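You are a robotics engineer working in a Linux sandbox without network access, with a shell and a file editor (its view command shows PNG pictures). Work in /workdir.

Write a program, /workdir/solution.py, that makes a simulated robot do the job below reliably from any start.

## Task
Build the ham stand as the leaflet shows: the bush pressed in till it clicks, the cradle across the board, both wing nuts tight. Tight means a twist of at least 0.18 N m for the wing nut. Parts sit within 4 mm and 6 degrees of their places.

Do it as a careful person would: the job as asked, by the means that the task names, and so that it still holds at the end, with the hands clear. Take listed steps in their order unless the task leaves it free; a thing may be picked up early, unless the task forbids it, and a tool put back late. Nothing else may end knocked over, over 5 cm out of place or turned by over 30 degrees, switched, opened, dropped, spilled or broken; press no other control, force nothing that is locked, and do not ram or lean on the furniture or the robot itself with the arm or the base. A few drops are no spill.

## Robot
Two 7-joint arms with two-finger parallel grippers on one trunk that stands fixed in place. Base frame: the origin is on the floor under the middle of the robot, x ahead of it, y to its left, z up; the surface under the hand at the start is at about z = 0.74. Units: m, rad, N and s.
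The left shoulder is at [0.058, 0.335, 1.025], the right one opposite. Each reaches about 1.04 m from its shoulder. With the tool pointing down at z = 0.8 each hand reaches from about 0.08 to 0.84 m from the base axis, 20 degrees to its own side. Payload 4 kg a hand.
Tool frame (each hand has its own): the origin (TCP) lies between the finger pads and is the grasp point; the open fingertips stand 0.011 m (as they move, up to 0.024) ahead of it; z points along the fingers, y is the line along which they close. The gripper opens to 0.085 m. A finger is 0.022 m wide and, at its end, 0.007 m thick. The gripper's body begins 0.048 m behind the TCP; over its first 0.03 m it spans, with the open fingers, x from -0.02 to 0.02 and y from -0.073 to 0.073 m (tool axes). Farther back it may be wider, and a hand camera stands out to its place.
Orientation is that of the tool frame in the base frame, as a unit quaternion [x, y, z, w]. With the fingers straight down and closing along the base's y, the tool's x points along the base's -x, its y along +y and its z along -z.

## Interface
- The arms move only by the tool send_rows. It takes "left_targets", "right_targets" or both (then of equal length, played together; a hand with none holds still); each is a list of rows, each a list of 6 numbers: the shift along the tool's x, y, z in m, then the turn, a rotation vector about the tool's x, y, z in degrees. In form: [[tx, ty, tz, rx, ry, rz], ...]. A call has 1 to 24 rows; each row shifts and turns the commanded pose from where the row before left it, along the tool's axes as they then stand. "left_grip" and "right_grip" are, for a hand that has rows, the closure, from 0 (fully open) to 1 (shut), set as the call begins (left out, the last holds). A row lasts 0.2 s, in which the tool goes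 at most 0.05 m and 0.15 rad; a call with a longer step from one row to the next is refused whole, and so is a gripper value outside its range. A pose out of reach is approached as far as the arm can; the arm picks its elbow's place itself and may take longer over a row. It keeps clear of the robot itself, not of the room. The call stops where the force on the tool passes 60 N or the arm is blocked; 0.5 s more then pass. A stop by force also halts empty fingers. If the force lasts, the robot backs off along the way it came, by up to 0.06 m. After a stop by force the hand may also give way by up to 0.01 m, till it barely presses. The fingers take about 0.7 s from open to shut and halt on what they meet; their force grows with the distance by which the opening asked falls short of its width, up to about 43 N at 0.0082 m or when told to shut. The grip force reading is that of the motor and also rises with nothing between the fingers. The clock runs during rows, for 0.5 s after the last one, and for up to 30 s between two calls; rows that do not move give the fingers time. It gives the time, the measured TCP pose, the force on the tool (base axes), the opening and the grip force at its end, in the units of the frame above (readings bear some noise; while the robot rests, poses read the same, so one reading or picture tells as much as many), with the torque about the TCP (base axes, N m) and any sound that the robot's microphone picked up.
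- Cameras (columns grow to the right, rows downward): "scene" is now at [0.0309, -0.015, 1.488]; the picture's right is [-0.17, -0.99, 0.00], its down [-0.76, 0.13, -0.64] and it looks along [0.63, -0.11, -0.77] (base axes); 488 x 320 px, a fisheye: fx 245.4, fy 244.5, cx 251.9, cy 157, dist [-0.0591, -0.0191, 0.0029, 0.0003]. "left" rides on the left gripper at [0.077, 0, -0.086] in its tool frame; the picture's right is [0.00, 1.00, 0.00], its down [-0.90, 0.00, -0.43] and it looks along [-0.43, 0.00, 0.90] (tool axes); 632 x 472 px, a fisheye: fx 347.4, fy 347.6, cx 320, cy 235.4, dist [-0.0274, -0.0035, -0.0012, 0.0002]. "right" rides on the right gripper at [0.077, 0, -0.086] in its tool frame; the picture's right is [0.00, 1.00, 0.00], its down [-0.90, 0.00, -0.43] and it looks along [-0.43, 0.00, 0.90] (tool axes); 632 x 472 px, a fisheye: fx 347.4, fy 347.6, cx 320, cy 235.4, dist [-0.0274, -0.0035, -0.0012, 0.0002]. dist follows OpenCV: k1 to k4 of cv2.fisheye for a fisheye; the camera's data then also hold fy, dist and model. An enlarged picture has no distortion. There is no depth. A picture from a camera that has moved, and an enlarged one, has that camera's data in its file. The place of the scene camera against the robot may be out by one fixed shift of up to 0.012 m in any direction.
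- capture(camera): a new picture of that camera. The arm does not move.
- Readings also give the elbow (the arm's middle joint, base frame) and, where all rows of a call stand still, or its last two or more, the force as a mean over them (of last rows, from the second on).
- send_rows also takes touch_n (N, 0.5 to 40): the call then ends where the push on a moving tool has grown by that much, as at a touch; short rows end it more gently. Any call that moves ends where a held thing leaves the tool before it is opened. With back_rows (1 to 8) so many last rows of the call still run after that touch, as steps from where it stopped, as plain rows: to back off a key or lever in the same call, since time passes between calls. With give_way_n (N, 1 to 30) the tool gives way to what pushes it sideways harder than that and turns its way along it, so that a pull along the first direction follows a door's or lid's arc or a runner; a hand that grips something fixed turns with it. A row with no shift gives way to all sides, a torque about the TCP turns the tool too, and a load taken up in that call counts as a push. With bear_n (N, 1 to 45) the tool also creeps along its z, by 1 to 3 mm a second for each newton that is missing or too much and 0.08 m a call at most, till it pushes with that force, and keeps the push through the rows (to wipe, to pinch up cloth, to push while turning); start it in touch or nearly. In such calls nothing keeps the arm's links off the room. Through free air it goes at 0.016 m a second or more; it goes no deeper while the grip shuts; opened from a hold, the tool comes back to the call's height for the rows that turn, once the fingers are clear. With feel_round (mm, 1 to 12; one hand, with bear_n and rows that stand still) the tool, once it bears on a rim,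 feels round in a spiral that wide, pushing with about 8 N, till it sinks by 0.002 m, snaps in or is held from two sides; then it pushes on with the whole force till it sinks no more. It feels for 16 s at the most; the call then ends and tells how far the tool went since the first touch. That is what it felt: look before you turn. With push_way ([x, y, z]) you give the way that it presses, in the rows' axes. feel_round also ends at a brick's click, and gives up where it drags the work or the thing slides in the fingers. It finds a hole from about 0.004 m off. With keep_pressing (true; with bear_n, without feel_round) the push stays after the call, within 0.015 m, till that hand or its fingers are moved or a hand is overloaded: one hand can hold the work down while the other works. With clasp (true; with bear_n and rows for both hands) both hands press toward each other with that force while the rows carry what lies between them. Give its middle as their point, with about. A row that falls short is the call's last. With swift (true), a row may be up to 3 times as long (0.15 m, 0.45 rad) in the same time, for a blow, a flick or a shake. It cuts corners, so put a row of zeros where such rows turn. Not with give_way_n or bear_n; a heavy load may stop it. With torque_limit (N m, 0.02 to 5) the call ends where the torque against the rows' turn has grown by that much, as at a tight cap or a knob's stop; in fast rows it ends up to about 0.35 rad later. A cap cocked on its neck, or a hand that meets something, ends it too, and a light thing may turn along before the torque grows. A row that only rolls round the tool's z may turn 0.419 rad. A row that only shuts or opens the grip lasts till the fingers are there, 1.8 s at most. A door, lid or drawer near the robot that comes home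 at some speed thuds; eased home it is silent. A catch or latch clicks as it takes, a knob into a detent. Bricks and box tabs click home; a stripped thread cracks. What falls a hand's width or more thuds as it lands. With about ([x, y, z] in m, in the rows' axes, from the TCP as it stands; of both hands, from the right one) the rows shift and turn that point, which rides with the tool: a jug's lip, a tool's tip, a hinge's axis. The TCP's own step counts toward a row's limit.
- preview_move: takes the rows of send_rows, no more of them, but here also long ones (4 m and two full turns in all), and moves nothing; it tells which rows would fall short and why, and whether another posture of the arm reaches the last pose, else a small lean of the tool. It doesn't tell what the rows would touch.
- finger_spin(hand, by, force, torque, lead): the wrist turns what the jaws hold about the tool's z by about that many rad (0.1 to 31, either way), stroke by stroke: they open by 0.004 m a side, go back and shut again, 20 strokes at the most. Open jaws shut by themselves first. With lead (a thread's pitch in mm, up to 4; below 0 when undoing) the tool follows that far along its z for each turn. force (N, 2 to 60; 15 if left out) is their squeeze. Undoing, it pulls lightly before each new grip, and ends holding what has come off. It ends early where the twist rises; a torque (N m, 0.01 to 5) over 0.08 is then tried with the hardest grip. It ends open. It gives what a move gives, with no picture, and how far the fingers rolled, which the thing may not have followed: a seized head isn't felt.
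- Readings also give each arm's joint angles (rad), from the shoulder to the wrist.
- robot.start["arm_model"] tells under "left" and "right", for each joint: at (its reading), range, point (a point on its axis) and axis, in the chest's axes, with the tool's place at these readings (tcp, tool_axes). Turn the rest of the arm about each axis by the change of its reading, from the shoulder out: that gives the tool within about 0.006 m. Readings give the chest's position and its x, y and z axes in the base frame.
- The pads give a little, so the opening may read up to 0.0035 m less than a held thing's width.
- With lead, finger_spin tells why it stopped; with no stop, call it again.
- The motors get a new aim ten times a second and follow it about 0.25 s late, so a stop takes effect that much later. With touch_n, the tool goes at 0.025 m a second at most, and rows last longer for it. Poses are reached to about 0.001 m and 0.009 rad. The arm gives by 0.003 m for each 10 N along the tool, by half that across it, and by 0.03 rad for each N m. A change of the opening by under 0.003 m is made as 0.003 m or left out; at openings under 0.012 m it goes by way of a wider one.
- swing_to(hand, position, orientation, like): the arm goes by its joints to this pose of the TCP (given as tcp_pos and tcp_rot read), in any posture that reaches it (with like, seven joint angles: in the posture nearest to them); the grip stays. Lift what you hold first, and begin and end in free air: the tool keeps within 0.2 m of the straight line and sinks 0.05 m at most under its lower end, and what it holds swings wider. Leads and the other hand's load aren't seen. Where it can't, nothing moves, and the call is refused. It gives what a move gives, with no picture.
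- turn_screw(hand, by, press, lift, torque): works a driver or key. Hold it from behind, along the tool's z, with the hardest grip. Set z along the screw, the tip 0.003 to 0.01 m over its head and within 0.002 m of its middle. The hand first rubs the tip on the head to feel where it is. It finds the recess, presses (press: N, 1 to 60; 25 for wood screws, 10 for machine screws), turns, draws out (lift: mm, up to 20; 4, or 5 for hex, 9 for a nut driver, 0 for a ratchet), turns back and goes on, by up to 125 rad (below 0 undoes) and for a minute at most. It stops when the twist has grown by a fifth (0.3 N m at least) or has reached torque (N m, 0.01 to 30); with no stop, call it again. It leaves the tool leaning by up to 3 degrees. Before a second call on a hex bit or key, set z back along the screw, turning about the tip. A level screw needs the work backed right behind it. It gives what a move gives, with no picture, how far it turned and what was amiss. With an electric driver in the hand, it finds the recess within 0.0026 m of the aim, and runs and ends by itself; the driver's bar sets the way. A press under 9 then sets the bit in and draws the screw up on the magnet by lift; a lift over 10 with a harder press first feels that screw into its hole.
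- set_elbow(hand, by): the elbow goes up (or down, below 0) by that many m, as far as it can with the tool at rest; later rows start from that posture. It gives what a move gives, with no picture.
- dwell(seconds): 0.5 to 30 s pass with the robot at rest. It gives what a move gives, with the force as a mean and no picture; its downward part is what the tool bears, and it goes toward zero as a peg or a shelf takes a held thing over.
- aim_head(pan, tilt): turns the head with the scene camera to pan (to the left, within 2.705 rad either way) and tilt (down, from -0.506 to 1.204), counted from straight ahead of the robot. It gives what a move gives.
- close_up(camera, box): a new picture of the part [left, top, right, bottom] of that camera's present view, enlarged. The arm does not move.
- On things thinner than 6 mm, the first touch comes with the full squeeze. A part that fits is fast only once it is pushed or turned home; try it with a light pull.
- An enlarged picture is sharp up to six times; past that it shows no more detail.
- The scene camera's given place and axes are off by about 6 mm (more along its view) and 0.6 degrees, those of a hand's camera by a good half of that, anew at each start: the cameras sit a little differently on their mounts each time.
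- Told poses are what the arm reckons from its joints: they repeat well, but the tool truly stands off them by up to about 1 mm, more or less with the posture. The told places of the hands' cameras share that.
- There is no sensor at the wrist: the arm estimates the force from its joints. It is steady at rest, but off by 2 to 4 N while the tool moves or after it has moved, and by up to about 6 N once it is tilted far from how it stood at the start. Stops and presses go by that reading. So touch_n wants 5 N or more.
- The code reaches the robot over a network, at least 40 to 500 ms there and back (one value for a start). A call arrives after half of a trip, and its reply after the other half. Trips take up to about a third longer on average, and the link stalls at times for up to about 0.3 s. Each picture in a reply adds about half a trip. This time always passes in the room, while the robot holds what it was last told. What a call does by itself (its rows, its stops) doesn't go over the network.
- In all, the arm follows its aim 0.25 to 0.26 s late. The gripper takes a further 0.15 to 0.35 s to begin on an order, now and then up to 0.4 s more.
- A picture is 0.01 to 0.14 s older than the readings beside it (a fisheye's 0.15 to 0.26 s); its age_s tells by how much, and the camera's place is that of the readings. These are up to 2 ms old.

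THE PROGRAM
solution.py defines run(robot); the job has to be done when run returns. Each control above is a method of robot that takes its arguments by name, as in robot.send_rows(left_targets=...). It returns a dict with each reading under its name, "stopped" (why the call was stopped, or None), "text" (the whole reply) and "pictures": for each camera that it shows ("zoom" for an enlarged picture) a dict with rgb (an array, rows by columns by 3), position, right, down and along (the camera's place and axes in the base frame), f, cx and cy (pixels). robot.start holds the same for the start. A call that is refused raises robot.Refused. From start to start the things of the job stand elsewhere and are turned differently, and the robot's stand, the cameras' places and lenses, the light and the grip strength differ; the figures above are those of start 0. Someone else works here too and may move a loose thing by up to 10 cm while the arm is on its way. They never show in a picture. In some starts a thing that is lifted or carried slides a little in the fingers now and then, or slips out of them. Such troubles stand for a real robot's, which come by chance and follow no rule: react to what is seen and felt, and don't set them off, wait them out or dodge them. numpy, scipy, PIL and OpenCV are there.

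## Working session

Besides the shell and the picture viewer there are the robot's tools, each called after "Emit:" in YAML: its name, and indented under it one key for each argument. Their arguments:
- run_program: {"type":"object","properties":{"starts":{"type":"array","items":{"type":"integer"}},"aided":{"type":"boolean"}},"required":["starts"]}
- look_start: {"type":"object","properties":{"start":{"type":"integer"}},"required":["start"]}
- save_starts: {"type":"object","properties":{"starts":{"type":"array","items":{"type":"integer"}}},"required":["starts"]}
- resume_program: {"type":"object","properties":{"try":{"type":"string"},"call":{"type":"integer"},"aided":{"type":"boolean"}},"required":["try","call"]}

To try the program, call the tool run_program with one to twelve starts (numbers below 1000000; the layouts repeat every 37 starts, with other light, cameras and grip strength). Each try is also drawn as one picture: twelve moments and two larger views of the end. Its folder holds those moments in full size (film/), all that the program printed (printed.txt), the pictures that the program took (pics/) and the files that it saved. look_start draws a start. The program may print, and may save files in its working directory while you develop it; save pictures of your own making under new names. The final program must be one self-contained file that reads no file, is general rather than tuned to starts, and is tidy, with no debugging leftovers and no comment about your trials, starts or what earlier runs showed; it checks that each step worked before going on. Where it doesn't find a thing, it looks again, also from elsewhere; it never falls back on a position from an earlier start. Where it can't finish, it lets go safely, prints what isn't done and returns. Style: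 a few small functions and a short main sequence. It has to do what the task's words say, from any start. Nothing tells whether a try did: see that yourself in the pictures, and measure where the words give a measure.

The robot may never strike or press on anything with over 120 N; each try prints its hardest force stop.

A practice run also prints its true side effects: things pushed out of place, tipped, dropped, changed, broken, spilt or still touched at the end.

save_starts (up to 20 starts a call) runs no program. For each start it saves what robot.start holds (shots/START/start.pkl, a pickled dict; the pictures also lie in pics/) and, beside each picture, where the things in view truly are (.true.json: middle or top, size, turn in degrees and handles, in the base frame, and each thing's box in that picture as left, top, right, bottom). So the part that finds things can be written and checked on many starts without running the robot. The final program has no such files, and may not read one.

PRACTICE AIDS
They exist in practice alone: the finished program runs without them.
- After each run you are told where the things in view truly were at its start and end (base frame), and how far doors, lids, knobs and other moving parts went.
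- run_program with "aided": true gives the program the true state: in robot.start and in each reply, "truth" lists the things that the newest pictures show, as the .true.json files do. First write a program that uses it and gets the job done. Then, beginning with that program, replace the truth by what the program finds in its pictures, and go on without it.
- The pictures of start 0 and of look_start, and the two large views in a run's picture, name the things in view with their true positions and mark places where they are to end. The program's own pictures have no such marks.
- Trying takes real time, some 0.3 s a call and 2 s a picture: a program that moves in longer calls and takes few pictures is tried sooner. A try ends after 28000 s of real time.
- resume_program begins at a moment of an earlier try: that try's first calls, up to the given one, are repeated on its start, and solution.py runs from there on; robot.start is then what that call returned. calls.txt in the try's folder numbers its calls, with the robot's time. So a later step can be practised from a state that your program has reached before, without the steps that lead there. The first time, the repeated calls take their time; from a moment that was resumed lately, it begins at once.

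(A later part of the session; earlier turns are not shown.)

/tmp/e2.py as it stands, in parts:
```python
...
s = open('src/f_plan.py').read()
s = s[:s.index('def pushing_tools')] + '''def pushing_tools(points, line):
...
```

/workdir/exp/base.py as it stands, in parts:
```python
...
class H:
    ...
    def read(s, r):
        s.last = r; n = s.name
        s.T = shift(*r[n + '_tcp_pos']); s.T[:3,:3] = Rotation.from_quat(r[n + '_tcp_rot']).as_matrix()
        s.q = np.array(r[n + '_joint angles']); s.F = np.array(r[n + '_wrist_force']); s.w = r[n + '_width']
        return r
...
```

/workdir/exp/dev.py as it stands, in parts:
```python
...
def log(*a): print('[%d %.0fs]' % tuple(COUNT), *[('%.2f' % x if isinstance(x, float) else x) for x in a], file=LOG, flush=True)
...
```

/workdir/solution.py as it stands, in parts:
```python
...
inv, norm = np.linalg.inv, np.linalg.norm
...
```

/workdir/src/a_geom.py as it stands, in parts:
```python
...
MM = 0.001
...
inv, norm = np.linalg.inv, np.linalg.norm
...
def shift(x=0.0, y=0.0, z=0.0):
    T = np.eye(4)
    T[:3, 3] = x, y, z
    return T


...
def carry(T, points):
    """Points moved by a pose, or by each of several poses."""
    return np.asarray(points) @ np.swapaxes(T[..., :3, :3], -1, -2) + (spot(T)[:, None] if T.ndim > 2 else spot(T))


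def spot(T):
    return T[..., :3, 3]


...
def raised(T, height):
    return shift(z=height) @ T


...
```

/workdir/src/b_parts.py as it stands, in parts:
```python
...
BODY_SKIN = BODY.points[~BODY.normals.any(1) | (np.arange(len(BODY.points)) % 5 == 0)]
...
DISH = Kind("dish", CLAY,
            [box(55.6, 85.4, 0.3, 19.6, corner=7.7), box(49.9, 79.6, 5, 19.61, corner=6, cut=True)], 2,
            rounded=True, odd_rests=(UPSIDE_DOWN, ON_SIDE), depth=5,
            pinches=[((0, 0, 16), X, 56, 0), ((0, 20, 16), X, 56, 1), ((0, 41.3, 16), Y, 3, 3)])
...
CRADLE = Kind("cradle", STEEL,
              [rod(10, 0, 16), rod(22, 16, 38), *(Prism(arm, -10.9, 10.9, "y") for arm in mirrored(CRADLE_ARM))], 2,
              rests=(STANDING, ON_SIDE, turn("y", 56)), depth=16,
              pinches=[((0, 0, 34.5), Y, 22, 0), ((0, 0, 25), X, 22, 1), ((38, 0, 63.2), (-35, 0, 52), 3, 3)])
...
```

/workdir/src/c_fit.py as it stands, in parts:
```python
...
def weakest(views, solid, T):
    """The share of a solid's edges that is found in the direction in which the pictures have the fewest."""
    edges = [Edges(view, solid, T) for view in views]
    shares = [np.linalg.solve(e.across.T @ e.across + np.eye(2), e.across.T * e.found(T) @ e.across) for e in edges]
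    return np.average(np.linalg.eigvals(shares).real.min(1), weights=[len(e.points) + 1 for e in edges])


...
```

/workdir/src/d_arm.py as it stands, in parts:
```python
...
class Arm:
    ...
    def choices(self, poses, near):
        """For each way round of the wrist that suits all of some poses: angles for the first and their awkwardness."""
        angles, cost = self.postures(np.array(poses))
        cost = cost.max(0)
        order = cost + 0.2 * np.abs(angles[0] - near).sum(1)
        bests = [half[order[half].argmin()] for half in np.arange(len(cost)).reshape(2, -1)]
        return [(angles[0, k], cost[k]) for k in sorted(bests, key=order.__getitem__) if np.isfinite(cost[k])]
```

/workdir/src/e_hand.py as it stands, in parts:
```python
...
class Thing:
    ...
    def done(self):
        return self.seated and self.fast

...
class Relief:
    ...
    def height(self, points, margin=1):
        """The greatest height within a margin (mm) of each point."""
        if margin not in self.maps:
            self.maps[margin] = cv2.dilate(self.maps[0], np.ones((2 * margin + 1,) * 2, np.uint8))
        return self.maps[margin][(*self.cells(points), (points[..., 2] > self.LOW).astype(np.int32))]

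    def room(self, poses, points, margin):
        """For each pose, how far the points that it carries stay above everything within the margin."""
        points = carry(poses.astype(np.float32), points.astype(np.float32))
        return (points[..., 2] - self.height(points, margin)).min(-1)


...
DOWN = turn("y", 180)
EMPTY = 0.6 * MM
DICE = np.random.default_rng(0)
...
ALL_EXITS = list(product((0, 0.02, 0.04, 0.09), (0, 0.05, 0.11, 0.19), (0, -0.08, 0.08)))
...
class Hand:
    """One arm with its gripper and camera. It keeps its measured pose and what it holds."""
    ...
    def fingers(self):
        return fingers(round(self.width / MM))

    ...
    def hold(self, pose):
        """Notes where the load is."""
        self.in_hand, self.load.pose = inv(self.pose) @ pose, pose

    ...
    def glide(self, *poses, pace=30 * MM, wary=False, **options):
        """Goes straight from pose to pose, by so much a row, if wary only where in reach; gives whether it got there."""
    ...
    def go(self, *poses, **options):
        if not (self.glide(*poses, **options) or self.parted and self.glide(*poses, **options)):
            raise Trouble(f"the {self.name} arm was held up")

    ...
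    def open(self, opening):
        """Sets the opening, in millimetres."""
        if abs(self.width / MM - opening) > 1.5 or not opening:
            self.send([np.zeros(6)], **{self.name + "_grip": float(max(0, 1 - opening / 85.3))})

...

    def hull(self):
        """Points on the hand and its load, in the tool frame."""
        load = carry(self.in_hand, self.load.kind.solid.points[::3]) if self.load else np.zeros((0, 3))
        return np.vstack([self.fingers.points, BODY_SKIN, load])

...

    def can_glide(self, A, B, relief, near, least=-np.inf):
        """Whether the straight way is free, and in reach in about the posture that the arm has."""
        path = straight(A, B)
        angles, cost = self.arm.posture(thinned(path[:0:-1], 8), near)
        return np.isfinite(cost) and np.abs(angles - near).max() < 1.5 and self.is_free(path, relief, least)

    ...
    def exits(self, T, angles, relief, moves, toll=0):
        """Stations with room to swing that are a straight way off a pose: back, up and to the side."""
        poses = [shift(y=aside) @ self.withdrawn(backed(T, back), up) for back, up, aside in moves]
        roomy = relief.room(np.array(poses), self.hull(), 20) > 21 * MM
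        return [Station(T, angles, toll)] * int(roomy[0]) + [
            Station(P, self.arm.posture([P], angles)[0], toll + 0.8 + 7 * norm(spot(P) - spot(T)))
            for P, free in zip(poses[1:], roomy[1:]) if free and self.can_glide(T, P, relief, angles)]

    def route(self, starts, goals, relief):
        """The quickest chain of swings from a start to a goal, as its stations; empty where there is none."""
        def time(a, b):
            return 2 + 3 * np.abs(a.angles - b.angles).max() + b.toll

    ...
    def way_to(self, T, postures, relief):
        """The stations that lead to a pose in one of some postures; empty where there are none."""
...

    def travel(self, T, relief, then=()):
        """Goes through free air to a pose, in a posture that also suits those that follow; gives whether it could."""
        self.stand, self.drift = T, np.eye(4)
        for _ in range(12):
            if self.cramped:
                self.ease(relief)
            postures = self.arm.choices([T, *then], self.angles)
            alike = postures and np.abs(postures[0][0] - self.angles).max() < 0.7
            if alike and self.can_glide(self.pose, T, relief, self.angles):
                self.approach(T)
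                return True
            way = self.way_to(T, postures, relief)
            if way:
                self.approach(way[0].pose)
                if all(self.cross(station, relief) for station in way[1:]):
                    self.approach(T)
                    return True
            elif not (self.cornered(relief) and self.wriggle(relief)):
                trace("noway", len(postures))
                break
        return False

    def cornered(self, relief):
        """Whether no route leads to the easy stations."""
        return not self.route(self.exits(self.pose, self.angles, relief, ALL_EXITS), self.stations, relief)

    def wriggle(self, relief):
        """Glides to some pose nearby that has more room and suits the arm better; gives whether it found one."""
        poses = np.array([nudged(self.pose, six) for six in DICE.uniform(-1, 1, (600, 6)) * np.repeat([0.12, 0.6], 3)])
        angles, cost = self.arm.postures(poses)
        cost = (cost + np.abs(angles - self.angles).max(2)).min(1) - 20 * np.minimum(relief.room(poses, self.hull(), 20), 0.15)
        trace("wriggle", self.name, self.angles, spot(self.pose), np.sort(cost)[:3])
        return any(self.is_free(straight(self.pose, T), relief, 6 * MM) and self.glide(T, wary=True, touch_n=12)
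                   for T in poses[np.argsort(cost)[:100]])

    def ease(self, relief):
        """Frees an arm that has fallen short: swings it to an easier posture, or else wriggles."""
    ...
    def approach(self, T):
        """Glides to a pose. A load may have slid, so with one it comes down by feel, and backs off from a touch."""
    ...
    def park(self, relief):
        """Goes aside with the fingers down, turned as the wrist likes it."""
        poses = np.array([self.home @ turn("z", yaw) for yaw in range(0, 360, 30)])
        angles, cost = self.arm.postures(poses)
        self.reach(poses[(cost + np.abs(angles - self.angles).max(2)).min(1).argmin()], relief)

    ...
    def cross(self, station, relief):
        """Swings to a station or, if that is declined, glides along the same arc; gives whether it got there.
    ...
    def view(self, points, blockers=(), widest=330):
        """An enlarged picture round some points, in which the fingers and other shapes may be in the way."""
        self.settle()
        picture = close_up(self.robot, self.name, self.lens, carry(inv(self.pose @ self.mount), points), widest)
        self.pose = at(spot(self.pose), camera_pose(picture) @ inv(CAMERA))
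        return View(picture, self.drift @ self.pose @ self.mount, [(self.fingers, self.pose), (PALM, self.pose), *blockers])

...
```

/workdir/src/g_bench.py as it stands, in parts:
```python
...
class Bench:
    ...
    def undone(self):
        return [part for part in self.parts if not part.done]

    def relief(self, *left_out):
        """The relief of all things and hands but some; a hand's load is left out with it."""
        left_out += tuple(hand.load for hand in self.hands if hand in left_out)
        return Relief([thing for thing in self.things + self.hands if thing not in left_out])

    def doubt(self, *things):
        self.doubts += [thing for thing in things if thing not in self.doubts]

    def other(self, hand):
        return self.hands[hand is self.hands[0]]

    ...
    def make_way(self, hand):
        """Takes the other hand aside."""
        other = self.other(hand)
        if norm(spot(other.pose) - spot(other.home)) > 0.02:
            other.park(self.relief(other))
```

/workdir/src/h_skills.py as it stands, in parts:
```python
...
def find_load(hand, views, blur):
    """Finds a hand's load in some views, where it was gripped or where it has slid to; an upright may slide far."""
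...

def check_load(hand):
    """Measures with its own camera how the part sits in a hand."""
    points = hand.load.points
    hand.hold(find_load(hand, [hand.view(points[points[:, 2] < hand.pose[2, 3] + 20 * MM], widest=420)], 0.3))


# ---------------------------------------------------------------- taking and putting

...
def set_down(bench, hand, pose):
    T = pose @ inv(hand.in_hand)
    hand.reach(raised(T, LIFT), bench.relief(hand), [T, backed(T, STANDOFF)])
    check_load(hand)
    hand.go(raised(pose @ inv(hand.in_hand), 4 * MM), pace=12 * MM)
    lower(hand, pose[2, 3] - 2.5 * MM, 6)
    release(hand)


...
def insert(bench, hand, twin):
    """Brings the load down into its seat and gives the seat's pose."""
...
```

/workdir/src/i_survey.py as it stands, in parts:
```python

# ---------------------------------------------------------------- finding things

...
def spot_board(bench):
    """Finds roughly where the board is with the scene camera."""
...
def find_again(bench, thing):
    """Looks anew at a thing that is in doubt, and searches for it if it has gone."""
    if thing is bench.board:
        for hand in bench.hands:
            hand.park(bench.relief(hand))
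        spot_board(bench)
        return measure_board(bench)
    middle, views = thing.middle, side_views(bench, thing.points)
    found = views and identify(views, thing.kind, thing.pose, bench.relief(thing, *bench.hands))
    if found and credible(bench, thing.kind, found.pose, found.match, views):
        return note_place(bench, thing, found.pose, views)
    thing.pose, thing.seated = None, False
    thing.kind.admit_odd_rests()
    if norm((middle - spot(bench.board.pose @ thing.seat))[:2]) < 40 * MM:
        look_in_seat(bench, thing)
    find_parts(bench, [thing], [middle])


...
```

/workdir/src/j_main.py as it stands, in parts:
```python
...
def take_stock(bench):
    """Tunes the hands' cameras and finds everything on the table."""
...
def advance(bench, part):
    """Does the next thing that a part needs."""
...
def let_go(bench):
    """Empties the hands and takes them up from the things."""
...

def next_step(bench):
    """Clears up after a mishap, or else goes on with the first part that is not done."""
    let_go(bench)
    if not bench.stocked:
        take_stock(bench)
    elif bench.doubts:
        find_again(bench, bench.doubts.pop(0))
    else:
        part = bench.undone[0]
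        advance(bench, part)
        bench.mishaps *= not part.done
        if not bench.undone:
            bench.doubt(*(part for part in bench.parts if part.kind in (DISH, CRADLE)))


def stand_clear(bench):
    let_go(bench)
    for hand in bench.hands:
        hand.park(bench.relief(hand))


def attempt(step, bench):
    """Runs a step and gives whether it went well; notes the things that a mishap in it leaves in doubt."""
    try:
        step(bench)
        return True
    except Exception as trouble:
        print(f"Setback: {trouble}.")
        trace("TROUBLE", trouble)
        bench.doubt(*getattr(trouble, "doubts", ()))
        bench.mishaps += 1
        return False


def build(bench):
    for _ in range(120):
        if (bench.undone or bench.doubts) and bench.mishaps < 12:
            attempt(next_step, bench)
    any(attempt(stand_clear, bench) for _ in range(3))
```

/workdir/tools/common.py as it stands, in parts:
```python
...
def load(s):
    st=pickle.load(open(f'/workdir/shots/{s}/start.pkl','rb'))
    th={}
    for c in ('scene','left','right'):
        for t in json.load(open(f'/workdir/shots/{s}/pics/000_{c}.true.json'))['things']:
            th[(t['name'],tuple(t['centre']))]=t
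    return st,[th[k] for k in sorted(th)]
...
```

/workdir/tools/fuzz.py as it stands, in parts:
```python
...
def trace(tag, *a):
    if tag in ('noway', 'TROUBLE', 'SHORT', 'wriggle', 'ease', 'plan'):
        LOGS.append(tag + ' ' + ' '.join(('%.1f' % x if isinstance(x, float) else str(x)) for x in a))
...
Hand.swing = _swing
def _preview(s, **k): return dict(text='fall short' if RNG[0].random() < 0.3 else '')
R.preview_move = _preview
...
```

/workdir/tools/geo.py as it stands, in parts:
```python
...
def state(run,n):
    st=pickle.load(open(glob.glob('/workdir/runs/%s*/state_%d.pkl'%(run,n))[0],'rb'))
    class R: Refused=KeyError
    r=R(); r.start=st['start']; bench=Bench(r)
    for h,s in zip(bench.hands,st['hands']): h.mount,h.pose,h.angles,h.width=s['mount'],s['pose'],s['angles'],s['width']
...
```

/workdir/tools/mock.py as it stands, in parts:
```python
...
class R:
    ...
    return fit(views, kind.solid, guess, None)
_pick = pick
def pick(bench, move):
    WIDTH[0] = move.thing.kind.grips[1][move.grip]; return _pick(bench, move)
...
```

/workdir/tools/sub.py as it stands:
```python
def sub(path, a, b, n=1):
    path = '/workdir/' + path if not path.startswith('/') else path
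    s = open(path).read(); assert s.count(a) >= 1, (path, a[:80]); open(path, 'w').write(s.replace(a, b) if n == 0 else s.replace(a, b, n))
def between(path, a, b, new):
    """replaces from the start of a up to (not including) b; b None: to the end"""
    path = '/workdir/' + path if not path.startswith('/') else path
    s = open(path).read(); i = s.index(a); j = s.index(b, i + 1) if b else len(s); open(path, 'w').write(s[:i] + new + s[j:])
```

View /workdir/view/a.png

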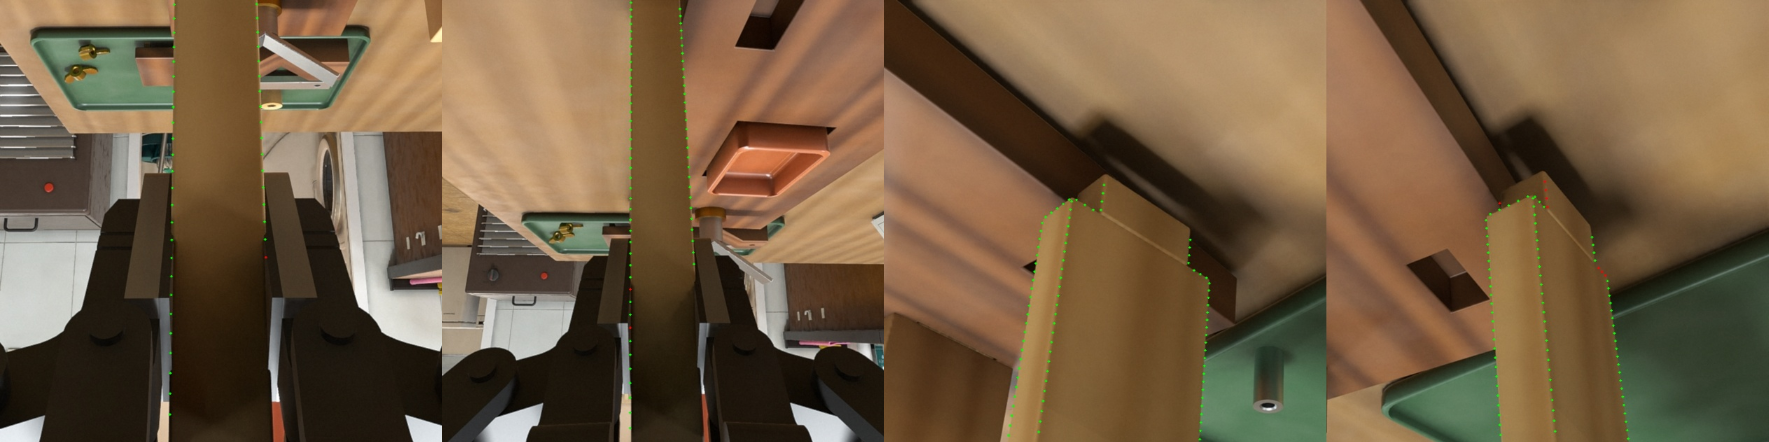

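```bash
cd /workdir; python3 - <<'E'
import sys; sys.path.insert(0,'tools')
from sub import sub, between
between('src/e_hand.py','    def hull(self):','    def can_glide',
'''    def burden(self, slides=(0, SLIDE)):
        """Points on the load, in the tool frame, as it is after slides by some parts of its height."""
        solid = self.load.kind.solid
        return np.vstack([carry(self.in_hand @ shift(z=-slide * solid.high[2]), solid.points[::3]) for slide in slides])

    def hull(self, *slides):
        """Points on the hand and its load, in the tool frame."""
        return np.vstack([self.fingers.points, BODY_SKIN, self.burden(*slides) if self.load else np.zeros((0, 3))])

    def is_free(self, path, relief, least):
        """Whether a path is no tighter than its ends, of which the last has some room."""
        hulls = [(self.hull([0]), 0), (self.hull([0]), 3), (BODY_SKIN, 9)] + [(self.hull(), 3)] * bool(self.load)
        rooms = [relief.room(path, hull, margin) for hull, margin in hulls]
        return all(room[-1] > least and room.min() >= min(room[[0, -1]].min(), 5 * MM) - 1e-4 for room in rooms)

''')
sub('src/e_hand.py','EMPTY = 0.6 * MM','EMPTY, SLIDE = 0.6 * MM, 0.15')
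between('src/e_hand.py','    def travel(self','    def wriggle(self',
'''    def travel(self, T, relief, then=()):
        """Goes through free air to a pose, in a posture that also suits those that follow; gives whether it could."""
        self.stand, self.drift = T, np.eye(4)
        for _ in range(12):
            if self.cramped:
                self.ease(relief)
            postures = self.arm.choices([T, *then], self.angles)
            alike = postures and np.abs(postures[0][0] - self.angles).max() < 0.7
            if alike and self.can_glide(self.pose, T, relief, self.angles):
                self.approach(T)
                return True
            way = self.way_to(T, postures, relief)
            if way and self.follow(way, relief):
                self.approach(T)
                return True
            if not way and not (postures and self.escape(relief)):
                trace("noway", len(postures))
                break
        return False

    def follow(self, way, relief):
        self.approach(way[0].pose)
        return all(self.cross(station, relief) for station in way[1:])

    def escape(self, relief):
        """Makes for an easy station, by a wriggle where no route leads to one; gives whether that changed anything."""
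        if any(np.abs(station.angles - self.angles).max() < 0.3 for station in self.stations):
            return False
        way = self.route(self.exits(self.pose, self.angles, relief, ALL_EXITS), self.stations, relief)
        trace("escape", self.name, self.angles, len(way))
        if not way:
            return self.wriggle(relief)
        self.follow(way, relief)
        return True

''')
between('src/h_skills.py','def check_load(','# ------',
'''def check_load(hand):
    """Measures with its own camera how the part sits in a hand."""
    points = carry(hand.pose, hand.burden())
    hand.hold(find_load(hand, [hand.view(points[points[:, 2] < hand.pose[2, 3] + 20 * MM], widest=460)], 0.3))


''')
sub('src/h_skills.py','''    hand.go(raised(pose @ inv(hand.in_hand), 4 * MM), pace=12 * MM)
''','''    hand.glide(raised(pose @ inv(hand.in_hand), 4 * MM), pace=5 * MM, touch_n=9)
''')
between('src/j_main.py','def next_step(','def attempt(',
'''def stand_clear(bench):
    """Empties the hands and takes them aside; one may have to wait for the other."""
    let_go(bench)
    with suppress(Trouble):
        bench.make_way(bench.hands[1])
    for hand in bench.hands:
        bench.make_way(hand)


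def next_step(bench):
    """Clears up after a mishap, or else goes on with the first part that is not done."""
    (stand_clear if bench.mishaps % 3 == 2 else let_go)(bench)
    if not bench.stocked:
        take_stock(bench)
    elif bench.doubts:
        find_again(bench, bench.doubts.pop(0))
    else:
        part = bench.undone[0]
        advance(bench, part)
        bench.mishaps *= not part.done
        if not bench.undone:
            bench.doubt(*(part for part in bench.parts if part.kind in (DISH, CRADLE)))


''')
sub('src/i_survey.py','''        for hand in bench.hands:
            hand.park(bench.relief(hand))
        spot_board(bench)''','''        stand_clear(bench)
        spot_board(bench)''')
sub('tools/fuzz.py',"'wriggle', 'ease'","'wriggle', 'escape', 'ease'")
E
grep -n "hull()" src/*.py
cat > /tmp/t23b.py <<'E'
exec(open('/workdir/tools/mock.py').read().split("if __name__")[0])
def trace(*a): print('   ',*a)
for n in (730,735):
    b=state('077_start23',n); L,Rr=b.hands; t0=time.time()
    try: b.make_way(L); print('ok',spot(Rr.pose),time.time()-t0)
    except Trouble as e: print(e)
E
python3 /tmp/t23b.py;  (timeout 480 python3 tools/fuzz.py 500 10 > /tmp/f0.txt 2>&1 & timeout 480 python3 tools/fuzz.py 513 10 > /tmp/f1.txt 2>&1; wait); cat /tmp/f0.txt /tmp/f1.txt
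```

```text
src/e_hand.py:184:        hulls = [(self.hull([0]), 0), (self.hull([0]), 3), (BODY_SKIN, 9)] + [(self.hull(), 3)] * bool(self.load)
src/e_hand.py:208:        return relief.room(path, self.hull()[::2], 20).min()
src/e_hand.py:228:        roomy = relief.room(np.array(poses), self.hull(), 20) > 21 * MM
src/e_hand.py:306:        cost = (cost + np.abs(angles - self.angles).max(2)).min(1) - 20 * np.minimum(relief.room(poses, self.hull(), 20), 0.15)
src/j_main.py:47:        if bench.relief(hand).room(hand.pose[None], hand.hull(), 10)[0] < 10 * MM:
    escape right [ 1.154  0.433 -0.012  2.005 -1.312 -0.791 -0.183] 0
    wriggle right [ 1.154  0.433 -0.012  2.005 -1.312 -0.791 -0.183] [0.477 0.104 1.036] [-2.553 -2.538 -2.502]
seed 500 layout 6 board [0.578 0.141] clock 975 cpu 44 moves 16  
      plan wing nut right 37 1085 True 7.3 0.3 90.0
         TROUBLE 'V' object has no attribute 'shows'
         TROUBLE 'V' object has no attribute 'shows'
seed 501 layout 7 board [0.695 0.028] clock 945 cpu 30 moves 14  
      plan wing nut right 37 1195 True 6.8 0.3 90.0
         TROUBLE 'V' object has no attribute 'shows'
         TROUBLE 'V' object has no attribute 'shows'
seed 502 layout 8 board [0.561 0.163] clock 992 cpu 36 moves 16  
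      plan wing nut right 37 960 True 5.9 0.0 90.0
         TROUBLE 'V' object has no attribute 'shows'
         TROUBLE 'V' object has no attribute 'shows'
seed 503 layout 9 board [0.621 0.005] clock 959 cpu 33 moves 15  
      plan wing nut right 15 238 True 3.7 15.0 15.0
         TROUBLE 'V' object has no attribute 'shows'
         TROUBLE 'V' object has no attribute 'shows'
seed 504 layout 10 board [ 0.706 -0.009] clock 874 cpu 26 moves 13  
      plan wing nut right 37 1195 True 6.8 0.3 90.0
         TROUBLE 'V' object has no attribute 'shows'
         TROUBLE 'V' object has no attribute 'shows'
seed 505 layout 11 board [0.689 0.082] clock 1047 cpu 32 moves 17  
      plan saddle right 50 415 False 10.8 0.0 0.0
         SHORT right [ 1.23  0.37  1.23  1.91  3.1  -0.06 -1.8 ]
      plan wing nut right 37 1195 True 6.8 0.3 90.0
         TROUBLE 'V' object has no attribute 'shows'
         TROUBLE 'V' object has no attribute 'shows'
seed 506 layout 12 board [0.667 0.013] clock 939 cpu 33 moves 15  
      plan wing nut right 37 1196 True 8.3 0.3 90.0
         TROUBLE 'V' object has no attribute 'shows'
         TROUBLE 'V' object has no attribute 'shows'
seed 507 layout 13 board [0.616 0.054] clock 1045 cpu 34 moves 18  
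      plan wing nut right 15 262 True 3.7 30.0 30.0
         TROUBLE 'V' object has no attribute 'shows'
         TROUBLE 'V' object has no attribute 'shows'
seed 508 layout 14 board [ 0.639 -0.047] clock 923 cpu 32 moves 15  
      plan wing nut right 15 202 True 3.1 15.0 15.0
         TROUBLE 'V' object has no attribute 'shows'
         TROUBLE 'V' object has no attribute 'shows'
seed 509 layout 15 board [0.72  0.147] clock 1050 cpu 38 moves 17  
      plan brace right 79 693 False 19.2 30.0 60.0
         SHORT right [ 0.99  0.59  0.78  1.82 -0.58  0.38 -3.08]
      plan wing nut right 37 960 True 5.9 0.0 90.0
         TROUBLE 'V' object has no attribute 'shows'
         TROUBLE 'V' object has no attribute 'shows'
seed 513 layout 19 board [0.72  0.106] clock 949 cpu 43 moves 15  
      plan wing nut right 37 1195 True 6.8 0.3 90.0
         TROUBLE 'V' object has no attribute 'shows'
         TROUBLE 'V' object has no attribute 'shows'
seed 514 layout 20 board [ 0.632 -0.012] clock 910 cpu 31 moves 14  
      plan wing nut right 15 210 True 2.9 15.0 15.0
         TROUBLE 'V' object has no attribute 'shows'
         TROUBLE 'V' object has no attribute 'shows'
seed 515 layout 21 board [0.681 0.146] clock 957 cpu 32 moves 15  
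      plan upright left 56 78 True 5.1 0.0 90.0
         SHORT left [ 0.14  0.51  0.    2.17  2.98  1.12 -3.07]
         SHORT left [ 0.14  0.59  0.    2.19  2.99  1.21 -3.09]
         SHORT left [ 0.14  0.66  0.    2.2   2.99  1.3  -3.1 ]
         SHORT left [ 0.14  0.74  0.    2.2   3.    1.38 -3.11]
         SHORT left [ 0.14  0.82  0.    2.2   3.    1.45 -3.12]
         SHORT left [ 0.14  0.91  0.    2.19  3.    1.52 -3.13]
         SHORT left [-0.22  1.06 -0.49  2.17  3.11  1.63 -2.72]
         SHORT left [-0.2   1.14 -0.46  2.15  3.14  1.67 -2.73]
         SHORT left [-0.19  1.21 -0.43  2.12 -3.12  1.71 -2.73]
         SHORT left [-0.19  1.21 -0.43  2.12 -3.12  1.71 -2.73]
         SHORT left [-0.19  1.22 -0.43  2.11 -3.11  1.72 -2.73]
         SHORT left [-0.19  1.23 -0.43  2.11 -3.11  1.72 -2.74]
         SHORT left [-0.18  1.24 -0.42  2.1  -3.1   1.73 -2.74]
         SHORT left [-0.18  1.26 -0.42  2.09 -3.1   1.73 -2.74]
         SHORT left [-0.18  1.28 -0.41  2.08 -3.09  1.75 -2.74]
         SHORT left [-0.18  1.29 -0.41  2.07 -3.09  1.75 -2.74]
         SHORT left [-0.18  1.3  -0.4   2.07 -3.08  1.75 -2.74]
         SHORT left [-0.17  1.31 -0.4   2.1  -3.08  1.8  -2.74]
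         SHORT left [-0.17  1.32 -0.39  2.14 -3.08  1.84 -2.74]
         SHORT left [-0.16  1.33 -0.39  2.18 -3.08  1.89 -2.74]
         SHORT left [-0.16  1.34 -0.38  2.21 -3.08  1.94 -2.74]
      plan upright left 56 220 False 11.8 15.0 75.0
         escape left [-0.157  1.338 -0.384  2.21  -3.077  1.935 -2.744] 0
         wriggle left [-0.157  1.338 -0.384  2.21  -3.077  1.935 -2.744] [0.662 0.281 0.851] [-0.079  0.304  0.777]
      plan wing nut right 37 1198 True 6.9 0.3 90.0
         TROUBLE 'V' object has no attribute 'shows'
         TROUBLE 'V' object has no attribute 'shows'
seed 516 layout 22 board [0.708 0.029] clock 886 cpu 29 moves 14  
      plan brace right 58 1019 True 19.4 0.0 90.0
         SHORT right [-1.22  0.67 -1.63  1.96 -3.09 -0.13  1.62]
      plan wing nut left 15 196 True 3.4 30.0 30.0
         TROUBLE 'V' object has no attribute 'shows'
         SHORT left [0.53 0.64 0.   1.66 0.06 0.11 3.07]
         TROUBLE 'V' object has no attribute 'shows'
seed 517 layout 23 board [0.636 0.063] clock 1021 cpu 32 moves 16  
      plan saddle right 50 137 False 7.7 0.0 0.0
         SHORT right [ 1.24  0.37  1.24  1.92  3.08 -0.06 -1.77]
      plan wing nut right 37 1195 True 6.9 0.3 90.0
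         TROUBLE 'V' object has no attribute 'shows'
         TROUBLE 'V' object has no attribute 'shows'
seed 518 layout 24 board [0.714 0.145] clock 884 cpu 25 moves 13  
      plan wing nut left 15 220 True 2.2 0.0 0.0
         TROUBLE 'V' object has no attribute 'shows'
         TROUBLE 'V' object has no attribute 'shows'
seed 519 layout 25 board [0.662 0.041] clock 985 cpu 31 moves 15  
      plan wing nut left 15 181 True 3.4 30.0 30.0
         TROUBLE 'V' object has no attribute 'shows'
         TROUBLE 'V' object has no attribute 'shows'
seed 520 layout 0 board [0.716 0.064] clock 996 cpu 30 moves 16  
      plan wing nut right 37 1195 True 6.8 0.3 90.0
         TROUBLE 'V' object has no attribute 'shows'
         TROUBLE 'V' object has no attribute 'shows'
seed 521 layout 1 board [0.587 0.056] clock 1089 cpu 37 moves 18  
      plan wing nut right 37 1195 True 7.4 0.3 90.0
         TROUBLE 'V' object has no attribute 'shows'
         TROUBLE 'V' object has no attribute 'shows'
seed 522 layout 2 board [ 0.555 -0.021] clock 895 cpu 31 moves 14  
      plan wing nut right 37 1085 True 7.8 0.3 90.0
         TROUBLE 'V' object has no attribute 'shows'
         TROUBLE 'V' object has no attribute 'shows'Traceback (most recent call last):
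  File "/tmp/t23b.py", line 5, in <module>
    try: b.make_way(L); print('ok',spot(Rr.pose),time.time()-t0)
         ~~~~~~~~~~^^^
  File "/workdir/src/g_bench.py", line 57, in make_way
    other.park(self.relief(other))
    ~~~~~~~~~~^^^^^^^^^^^^^^^^^^^^
  File "/workdir/src/e_hand.py", line 338, in park
    self.reach(poses[(cost + np.abs(angles - self.angles).max(2)).min(1).argmin()], relief)
    ~~~~~~~~~~^^^^^^^^^^^^^^^^^^^^^^^^^^^^^^^^^^^^^^^^^^^^^^^^^^^^^^^^^^^^^^^^^^^^^^^^^^^^^
  File "/workdir/src/e_hand.py", line 331, in reach
    if not self.travel(T, relief, then):
           ~~~~~~~~~~~^^^^^^^^^^^^^^^^^
  File "/workdir/src/e_hand.py", line 282, in travel
    if not way and not (postures and self.escape(relief)):
                                     ~~~~~~~~~~~^^^^^^^^
  File "/workdir/src/e_hand.py", line 298, in escape
    return self.wriggle(relief)
           ~~~~~~~~~~~~^^^^^^^^
  File "/workdir/src/e_hand.py", line 308, in wriggle
    return any(self.is_free(straight(self.pose, T), relief, 6 * MM) and self.glide(T, wary=True, touch_n=12)
               for T in poses[np.argsort(cost)[:100]])
  File "/workdir/src/e_hand.py", line 308, in <genexpr>
    return any(self.is_free(straight(self.pose, T), relief, 6 * MM) and self.glide(T, wary=True, touch_n=12)
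                                                                        ~~~~~~~~~~^^^^^^^^^^^^^^^^^^^^^^^^^^
  File "/workdir/src/e_hand.py", line 148, in glide
    if wary and "fall short" in self.robot.preview_move(**self.targets(rows))["text"]:
                                ^^^^^^^^^^^^^^^^^^^^^^^
AttributeError: 'R' object has no attribute 'preview_move'
```

```bash
cd /workdir; python3 - <<'E'
import sys; sys.path.insert(0,'tools')
from sub import sub, between
sub('tools/mock.py','_pick = pick\n','def weakest(*a): return 1\n_pick = pick\n')
sub('/tmp/t23b.py',"t0=time.time()","t0=time.time(); L.robot=Rr.robot=R()")
E
python3 /tmp/t23b.py;  (timeout 500 python3 tools/fuzz.py 530 15 > /tmp/f0.txt 2>&1 & timeout 500 python3 tools/fuzz.py 545 15 > /tmp/f1.txt 2>&1; wait); cat /tmp/f0.txt /tmp/f1.txt | uniq -w 22 | cut -c1-150
```

```text
    escape right [ 1.154  0.433 -0.012  2.005 -1.312 -0.791 -0.183] 0
    wriggle right [ 1.154  0.433 -0.012  2.005 -1.312 -0.791 -0.183] [0.477 0.104 1.036] [-2.553 -2.538 -2.502]
    escape right [ 1.432  0.654 -0.     1.691 -1.746 -1.039 -0.459] 0
    wriggle right [ 1.432  0.654 -0.     1.691 -1.746 -1.039 -0.459] [0.398 0.189 0.996] [-2.85  -2.829 -2.761]
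    escape right [ 1.547  0.671 -0.     1.541 -1.711 -1.092 -0.605] 0
    wriggle right [ 1.547  0.671 -0.     1.541 -1.711 -1.092 -0.605] [0.346 0.268 1.05 ] [-2.87  -2.843 -2.836]
    escape right [ 1.639  0.683 -0.     1.411 -1.583 -1.186 -0.692] 0
    wriggle right [ 1.639  0.683 -0.     1.411 -1.583 -1.186 -0.692] [0.303 0.325 1.133] [-2.879 -2.837 -2.833]
    escape right [ 1.578  0.595 -0.     1.532 -1.603 -1.154 -0.629] 0
    wriggle right [ 1.578  0.595 -0.     1.532 -1.603 -1.154 -0.629] [0.339 0.276 1.133] [-2.858 -2.851 -2.841]
    escape right [ 1.599  0.643 -0.     1.669 -1.495 -1.077 -0.594] 0
    wriggle right [ 1.599  0.643 -0.     1.669 -1.495 -1.077 -0.594] [0.315 0.284 1.066] [-2.861 -2.853 -2.805]
    escape right [ 1.65   0.569 -0.     1.616 -1.356 -0.97  -0.669] 0
    wriggle right [ 1.65   0.569 -0.     1.616 -1.356 -0.97  -0.669] [0.256 0.346 1.142] [-2.835 -2.834 -2.832]
    escape right [ 1.7    0.566 -0.     1.476 -1.521 -1.011 -0.761] 0
    wriggle right [ 1.7    0.566 -0.     1.476 -1.521 -1.011 -0.761] [0.235 0.356 1.174] [-2.802 -2.769 -2.758]
    escape right [ 1.783  0.617 -0.     1.278 -1.629 -1.123 -0.861] 0
    wriggle right [ 1.783  0.617 -0.     1.278 -1.629 -1.123 -0.861] [0.193 0.377 1.21 ] [-2.803 -2.796 -2.762]
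    escape right [ 1.688  0.694 -0.     1.081 -1.684 -1.122 -0.994] 0
    wriggle right [ 1.688  0.694 -0.     1.081 -1.684 -1.122 -0.994] [0.253 0.4   1.227] [-2.856 -2.83  -2.82 ]
    escape right [ 1.696  0.708 -0.     1.078 -1.659 -0.978 -0.935] 0
    wriggle right [ 1.696  0.708 -0.     1.078 -1.659 -0.978 -0.935] [0.221 0.441 1.218] [-2.906 -2.847 -2.843]
    escape right [ 1.768  0.763 -0.     1.099 -1.74  -0.884 -1.023] 0
    wriggle right [ 1.768  0.763 -0.     1.099 -1.74  -0.884 -1.023] [0.141 0.47  1.144] [-2.859 -2.853 -2.757]
the right arm finds no free way
    escape right [ 1.309  0.592 -0.038  1.744 -1.44  -0.92  -0.108] 2
ok [ 0.42  -0.43   1.085] 4.682049751281738
seed 530 layout 10 board [ 0.73  -0.002] clock 960 cpu 52 moves 15  
      plan bar right 22 270 True 6.6 45.0 45.0
         SHORT right [-0.05  0.85 -0.    1.81 -3.02  0.3   3.06]
seed 531 layout 11 board [0.688 0.096] clock 995 cpu 36 moves 16  
      plan wing nut right 37 1195 True 6.8 0.3 90.0
         SHORT right [ 0.03  0.75 -0.65  1.65  3.07  0.36 -2.53]
seed 532 layout 12 board [ 0.662 -0.005] clock 942 cpu 38 moves 15  
seed 533 layout 13 board [0.628 0.078] clock 1068 cpu 49 moves 18  
seed 534 layout 14 board [ 0.624 -0.006] clock 924 cpu 40 moves 15  
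seed 535 layout 15 board [0.744 0.104] clock 985 cpu 46 moves 16  
seed 536 layout 16 board [ 0.563 -0.004] clock 928 cpu 40 moves 15  
seed 537 layout 17 board [0.619 0.192] clock 948 cpu 39 moves 15  
seed 538 layout 18 board [0.676 0.097] clock 994 cpu 42 moves 16  
seed 539 layout 19 board [0.706 0.116] clock 892 cpu 33 moves 14  
seed 540 layout 20 board [ 0.615 -0.041] clock 888 cpu 39 moves 14  
seed 541 layout 21 board [0.684 0.163] clock 979 cpu 39 moves 15  
seed 545 layout 25 board [0.663 0.089] clock 953 cpu 50 moves 15  
      plan bar right 22 5 False 11.4 0.0 0.0
         SHORT right [ 1.24  0.36  1.24  1.92  3.08 -0.06 -1.77]
seed 546 layout 0 board [0.736 0.071] clock 975 cpu 34 moves 15  
seed 547 layout 1 board [0.556 0.077] clock 1044 cpu 44 moves 18  
seed 548 layout 2 board [ 0.563 -0.024] clock 867 cpu 39 moves 14  
seed 549 layout 3 board [0.658 0.023] clock 911 cpu 37 moves 14  
      plan upright left 56 224 True 4.6 0.0 90.0
         SHORT left [ 0.5   0.83  0.    2.16  2.64  1.44 -3.07]
      plan upright left 56 220 False 12.4 15.0 75.0
         escape left [ 0.252  1.322 -0.392  2.156  2.78   1.998 -2.895] 0
         wriggle left [ 0.252  1.322 -0.392  2.156  2.78   1.998 -2.895] [0.634 0.158 0.851] [-1.397 -1.334 -1.125]
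seed 550 layout 4 board [0.618 0.094] clock 1011 cpu 47 moves 17  
seed 551 layout 5 board [0.644 0.153] clock 984 cpu 39 moves 16  
      plan bar right 22 5 False 11.1 0.0 0.0
         SHORT right [ 1.25  0.37  1.24  1.92  3.08 -0.06 -1.78]
seed 552 layout 6 board [0.56  0.105] clock 965 cpu 43 moves 16  
seed 553 layout 7 board [0.683 0.028] clock 904 cpu 39 moves 14  
seed 554 layout 8 board [0.595 0.166] clock 989 cpu 40 moves 16  
      plan upright left 16 496 True 3.1 15.0 15.0
         SHORT right [ 0.17  0.75 -0.63  1.4   0.65  0.22  3.08]
seed 555 layout 9 board [ 0.614 -0.009] clock 942 cpu 42 moves 15  
seed 556 layout 10 board [ 0.734 -0.002] clock 914 cpu 35 moves 14  
```

```bash
cd /workdir; cat > /tmp/t549.py <<'E'
import sys
src=open('/workdir/tools/fuzz.py').read()
src=src.replace("def _preview","""_f=Hand.follow
def follow(self,way,relief):
    LOGS.append('way %s '%self.name+' > '.join('%s %s'%(np.round(spot(s.pose),2),np.round(s.angles,1)) for s in way)); return _f(self,way,relief)
Hand.follow=follow
_a=Hand.approach
def approach(self,T):
    q=self.angles; _a(self,T); LOGS.append('approach %s %s %s'%(np.round(spot(T),3),np.round(q,2),np.round(self.angles,2)))
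Hand.approach=approach
def _preview""").replace("l[:170]","l[:400]")
exec(src)
E
python3 /tmp/t549.py 549 1 | awk '/plan upright/{n++} n>=1&&n<=2' | head -50 | cut -c1-330
```

```text
      plan upright left 56 224 True 4.6 0.0 90.0
         way right [ 0.66 -0.1   0.89] [ 0.6  1.   0.5  0.9 -0.4  1.4 -0.1] > [ 0.42 -0.43  1.08] [ 0.7  0.3  1.3  1.6 -0.3  1.5  0.1]
         approach [ 0.658 -0.102  0.887] [ 0.56  1.    0.51  0.95 -0.44  1.29 -0.13] [ 0.56  0.97  0.52  0.91 -0.43  1.36 -0.15]
         approach [ 0.42  -0.43   1.085] [ 0.66  0.32  1.28  1.54 -0.32  1.49  0.09] [ 0.66  0.32  1.28  1.54 -0.32  1.49  0.09]
         way left [0.6  0.04 1.1 ] [-0.   0.6  0.   1.4 -1.2  1.4  2. ] > [0.58 0.33 0.82] [-0.   0.7  0.   1.5  0.   0.8  0. ]
         approach [0.595 0.044 1.104] [-0.    1.05  0.    1.52 -1.35  1.25  2.54] [-0.    0.65  0.    1.39 -1.22  1.4   2.01]
         approach [0.581 0.331 0.818] [-0.02  0.79 -0.01  1.55  0.01  0.86  0.06] [-0.02  0.79 -0.01  1.55  0.01  0.86  0.06]
         approach [0.581 0.331 0.818] [-0.08  0.73  0.    1.53  0.    0.88  0.12] [-0.    0.74  0.    1.55  0.    0.85  0.05]
         way left [0.58 0.33 0.88] [-0.   0.7  0.   1.5  0.   1.   0. ] > [0.68 0.16 1.14] [ 1.1  0.6  0.8  2.1 -0.4 -0.9 -0.1]
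         approach [0.581 0.331 0.883] [-0.    0.77  0.    1.56  0.    0.81  0.05] [-0.    0.65  0.    1.48  0.    1.01  0.05]
         SHORT left [ 0.5   0.83  0.    2.16  2.64  1.44 -3.07]
         SHORT left [ 0.5   0.91  0.    2.15  2.64  1.5  -3.1 ]
         SHORT left [ 0.5   0.99  0.    2.13  2.64  1.55 -3.13]
         approach [0.684 0.158 0.887] [ 0.5   0.46  0.    2.11  2.57  1.08 -2.84] [ 0.17  1.21 -0.44  2.08  2.83  1.81 -2.79]
         way right [ 0.42 -0.43  1.08] [ 0.7  0.3  1.3  1.5 -0.3  1.5  0.1] > [0.7  0.01 0.93] [ 0.3  1.1  0.5  1.  -1.4  1.4 -1.2]
         approach [ 0.421 -0.429  1.084] [ 0.66  0.32  1.28  1.54 -0.32  1.49  0.09] [ 0.66  0.32  1.28  1.54 -0.32  1.49  0.09]
         approach [0.7   0.052 0.902] [ 0.3   1.06  0.48  0.93 -1.39  1.39 -1.22] [ 0.39  1.12  0.49  0.95 -1.45  1.37 -1.22]
      plan upright left 56 220 False 12.4 15.0 75.0
         way right [0.64 0.05 0.91] [ 0.5  1.   0.5  1.2 -1.5  1.3 -1.1] > [ 0.42 -0.43  1.08] [ 0.7  0.3  1.3  1.6 -0.3  1.5  0.1]
         approach [0.644 0.052 0.912] [ 0.47  1.    0.52  1.23 -1.48  1.35 -1.08] [ 0.47  1.    0.52  1.23 -1.48  1.35 -1.08]
         approach [ 0.42  -0.43   1.085] [ 0.66  0.33  1.25  1.57 -0.33  1.49  0.09] [ 0.66  0.33  1.25  1.57 -0.33  1.49  0.09]
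         escape left [ 0.252  1.322 -0.392  2.156  2.78   1.998 -2.895] 0
         wriggle left [ 0.252  1.322 -0.392  2.156  2.78   1.998 -2.895] [0.634 0.158 0.851] [-1.592 -1.395 -1.385]
         way left [0.52 0.07 0.93] [ 0.6  0.8 -0.6  1.9  1.6  1.5 -2.2] > [0.6  0.42 0.82] [-0.4  1.  -0.5  1.1  0.5  1.4 -0.1]
         approach [0.523 0.07  0.931] [ 0.61  0.77 -0.65  1.92  1.56  1.47 -2.21] [ 0.61  0.77 -0.65  1.92  1.56  1.47 -2.21]
         approach [0.6   0.416 0.815] [-0.35  1.05 -0.49  1.07  0.45  1.42 -0.11] [-0.35  1.05 -0.49  1.07  0.45  1.42 -0.11]
         approach [0.6   0.416 0.815] [-0.4   1.02 -0.51  1.04  0.46  1.44 -0.03] [-0.35  1.02 -0.51  1.09  0.45  1.4  -0.09]
         way left [0.59 0.42 0.8 ] [-0.4  1.  -0.5  1.2  0.5  1.3 -0.1] > [0.51 0.16 1.07] [-0.9  0.9 -1.2  1.7 -0.6  1.   1.9]
         approach [0.587 0.417 0.802] [-0.37  1.01 -0.52  1.16  0.46  1.35 -0.11] [-0.37  1.01 -0.52  1.16  0.46  1.35 -0.11]
         approach [0.508 0.115 0.878] [-0.92  0.95 -1.17  1.67 -0.57  0.97  1.88] [-0.75  1.25 -0.92  1.81 -0.63  0.74  2.32]
```

```bash
cd /workdir; python3 - <<'E'
import glob,re,numpy as np
for f in sorted(glob.glob('runs/0[3-7]*/log.txt')):
    tgt=None
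    for l in open(f):
        a=re.findall(r'\[([-\d\. e]+)\]',l.split(']',1)[-1]) if ']' in l else []
        if '] swing ' in l and len(a)==2: tgt=np.array(a[1].split(),float); src=np.array(a[0].split(),float)
        if '] arc ' in l and tgt is not None:
            q=np.array(a[0].split(),float); e=np.array(a[1].split(),float)
            print(f[5:16],'flip' if src[5]*tgt[5]<0 else '    ',np.abs(q-tgt).max().round(2),np.abs(e[:3]).max().round(1),np.abs(e[3:]).max().round(1))
E
```

```text
032_start0/      0.32 0.3 0.2
032_start5/ flip 1.4 1.2 0.3
032_start5/      2.44 0.7 0.1
032_start5/ flip 0.72 0.8 0.1
032_start9/ flip 0.13 0.5 0.1
032_start9/ flip 0.58 1.5 0.4
032_start9/ flip 0.07 1.8 0.1
032_start9/ flip 1.24 0.2 0.3
032_start9/      1.45 0.4 0.2
033_start0/ flip 0.22 2.0 0.3
033_start0/ flip 0.17 0.9 0.2
033_start0/ flip 0.18 0.7 0.3
033_start0/ flip 0.74 0.6 0.2
033_start0/      0.1 1.2 0.3
033_start0/ flip 1.32 1.5 0.1
033_start0/ flip 0.66 0.8 0.3
033_start6/      0.81 2.0 0.3
033_start6/ flip 1.73 2.8 0.2
033_start6/ flip 0.16 1.1 0.3
033_start6/ flip 0.03 1.9 0.2
034_start1/ flip 1.29 1.1 0.2
034_start1/ flip 1.41 1.7 0.3
034_start1/ flip 0.8 2.1 0.3
034_start7/ flip 1.58 1.2 0.3
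034_start7/      1.57 1.0 0.2
038_start10 flip 1.42 1.6 0.2
038_start10 flip 0.88 1.1 0.3
038_start10      0.03 1.4 0.2
038_start10 flip 0.07 1.3 0.2
038_start10 flip 1.32 1.6 0.4
038_start11 flip 0.28 2.6 0.0
038_start11      0.23 0.8 0.4
038_start12      0.15 0.8 0.3
038_start12 flip 1.59 1.9 0.3
038_start12 flip 0.21 1.2 0.1
038_start12 flip 1.31 3.0 0.4
038_start12      0.86 2.5 0.4
038_start12      0.82 1.2 0.3
039_start13      0.45 1.0 0.2
039_start13 flip 1.52 0.6 0.4
039_start13 flip 3.98 1.8 0.3
039_start13 flip 1.39 1.5 0.2
039_start13      0.79 0.6 0.2
039_start13      0.25 1.8 0.2
039_start14      0.84 1.0 0.3
039_start14      0.54 1.0 0.1
039_start15 flip 0.61 2.6 0.2
039_start15      0.02 1.0 0.2
039_start15      0.04 2.7 0.3
039_start15 flip 0.19 1.1 0.4
040_start16 flip 0.38 1.1 0.3
040_start17 flip 1.42 1.6 0.3
040_start17 flip 2.47 0.7 0.2
040_start18 flip 0.29 1.2 0.2
040_start18      0.67 1.2 0.3
040_start18 flip 1.69 1.8 0.3
040_start18 flip 0.06 3.8 0.5
041_start19 flip 1.26 0.8 0.2
041_start19 flip 1.73 2.0 0.1
041_start19 flip 0.14 1.4 0.4
041_start19      0.02 1.5 0.2
041_start19      0.06 1.5 0.2
041_start44 flip 0.26 2.4 0.3
041_start44 flip 0.32 1.0 0.1
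041_start44 flip 1.44 1.1 0.2
041_start49 flip 0.78 1.0 0.2
041_start49      0.19 1.2 0.2
041_start49 flip 0.3 0.4 0.3
043_start20 flip 1.12 1.0 0.5
043_start20 flip 1.62 0.7 0.3
043_start20 flip 0.07 1.8 0.2
043_start20 flip 0.77 1.5 0.3
043_start20      0.24 0.5 0.4
043_start20      0.53 2.0 0.2
043_start21 flip 1.26 0.9 0.2
043_start21 flip 0.02 0.5 0.1
043_start21 flip 1.35 2.7 0.4
043_start21 flip 1.25 1.0 0.2
043_start21      0.17 0.7 0.1
043_start21 flip 0.36 1.1 0.1
043_start21 flip 1.41 1.7 0.4
043_start21      1.04 2.0 0.3
047_start21 flip 0.33 0.5 0.1
047_start21 flip 1.0 1.5 0.3
047_start21      0.45 2.3 0.3
047_start57 flip 1.42 1.3 0.3
047_start57 flip 0.84 2.1 0.2
047_start58 flip 2.16 120.7 33.7
047_start58 flip 1.68 0.6 0.6
047_start58 flip 1.82 179.4 35.4
047_start58 flip 1.03 0.7 0.2
047_start58      0.2 1.3 0.3
047_start58      0.15 0.7 0.2
047_start58 flip 0.09 0.9 0.1
049_start58 flip 1.8 309.9 77.9
049_start58 flip 1.25 1.2 0.3
057_start27 flip 0.1 1.2 0.4
077_start15 flip 2.03 1.3 0.3
077_start15 flip 0.15 1.0 0.3
077_start15      0.18 0.2 0.3
077_start15 flip 1.97 1.3 0.3
077_start15 flip 1.6 1.6 0.2
077_start15 flip 1.04 231.1 30.0
077_start15 flip 1.1 219.0 30.0
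077_start15      0.32 0.4 0.3
077_start15      0.02 0.8 0.3
077_start15      0.04 2.9 0.3
077_start15      0.08 0.8 0.2
077_start23 flip 0.02 2.1 0.2
077_start23 flip 2.09 2.0 0.2
077_start23      0.62 1.5 0.2
077_start34 flip 0.12 1.9 0.2
077_start34      0.27 1.5 0.3
077_start34      0.02 0.7 0.1
077_start34      0.32 1.5 0.2
077_start34 flip 0.18 0.6 0.3
077_start34      0.43 1.1 0.1
077_start34 flip 0.06 1.7 0.1
077_start34      0.29 2.6 0.2
```

```bash
cd /workdir; python3 - <<'E'
import sys; sys.path.insert(0,'tools')
from sub import sub, between
sub('src/e_hand.py','''"""Glides to some pose nearby that has more room and suits the arm better; gives whether it found one."""''','''"""Glides to some pose nearby that is roomier, nearer home and suits the arm better; gives whether it found one."""''')
sub('src/e_hand.py','''        cost = (cost + np.abs(angles - self.angles).max(2)).min(1) - 20 * np.minimum(relief.room(poses, self.hull(), 20), 0.15)
''','''        cost = (cost + np.abs(angles - self.angles).max(2)).min(1) + 5 * norm(spot(poses) - spot(self.home), axis=1)
        cost -= 20 * np.minimum(relief.room(poses, self.hull(), 20), 0.15)
''')
E
python3 /tmp/t23b.py; python3 tools/final.py; cp solution.py final_078.py
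```

```text
    escape right [ 1.154  0.433 -0.012  2.005 -1.312 -0.791 -0.183] 0
    wriggle right [ 1.154  0.433 -0.012  2.005 -1.312 -0.791 -0.183] [0.477 0.104 1.036] [0.181 0.213 0.221]
    escape right [ 1.194  0.294 -0.     1.907 -1.516 -0.887 -0.472] 0
    wriggle right [ 1.194  0.294 -0.     1.907 -1.516 -0.887 -0.472] [0.482 0.085 1.138] [-0.14  -0.103 -0.028]
ok [ 0.42  -0.43   1.085] 9.435313701629639
    escape right [ 1.309  0.592 -0.038  1.744 -1.44  -0.92  -0.108] 2
ok [ 0.42  -0.43   1.085] 4.351205825805664
2040 lines; too long: []
```

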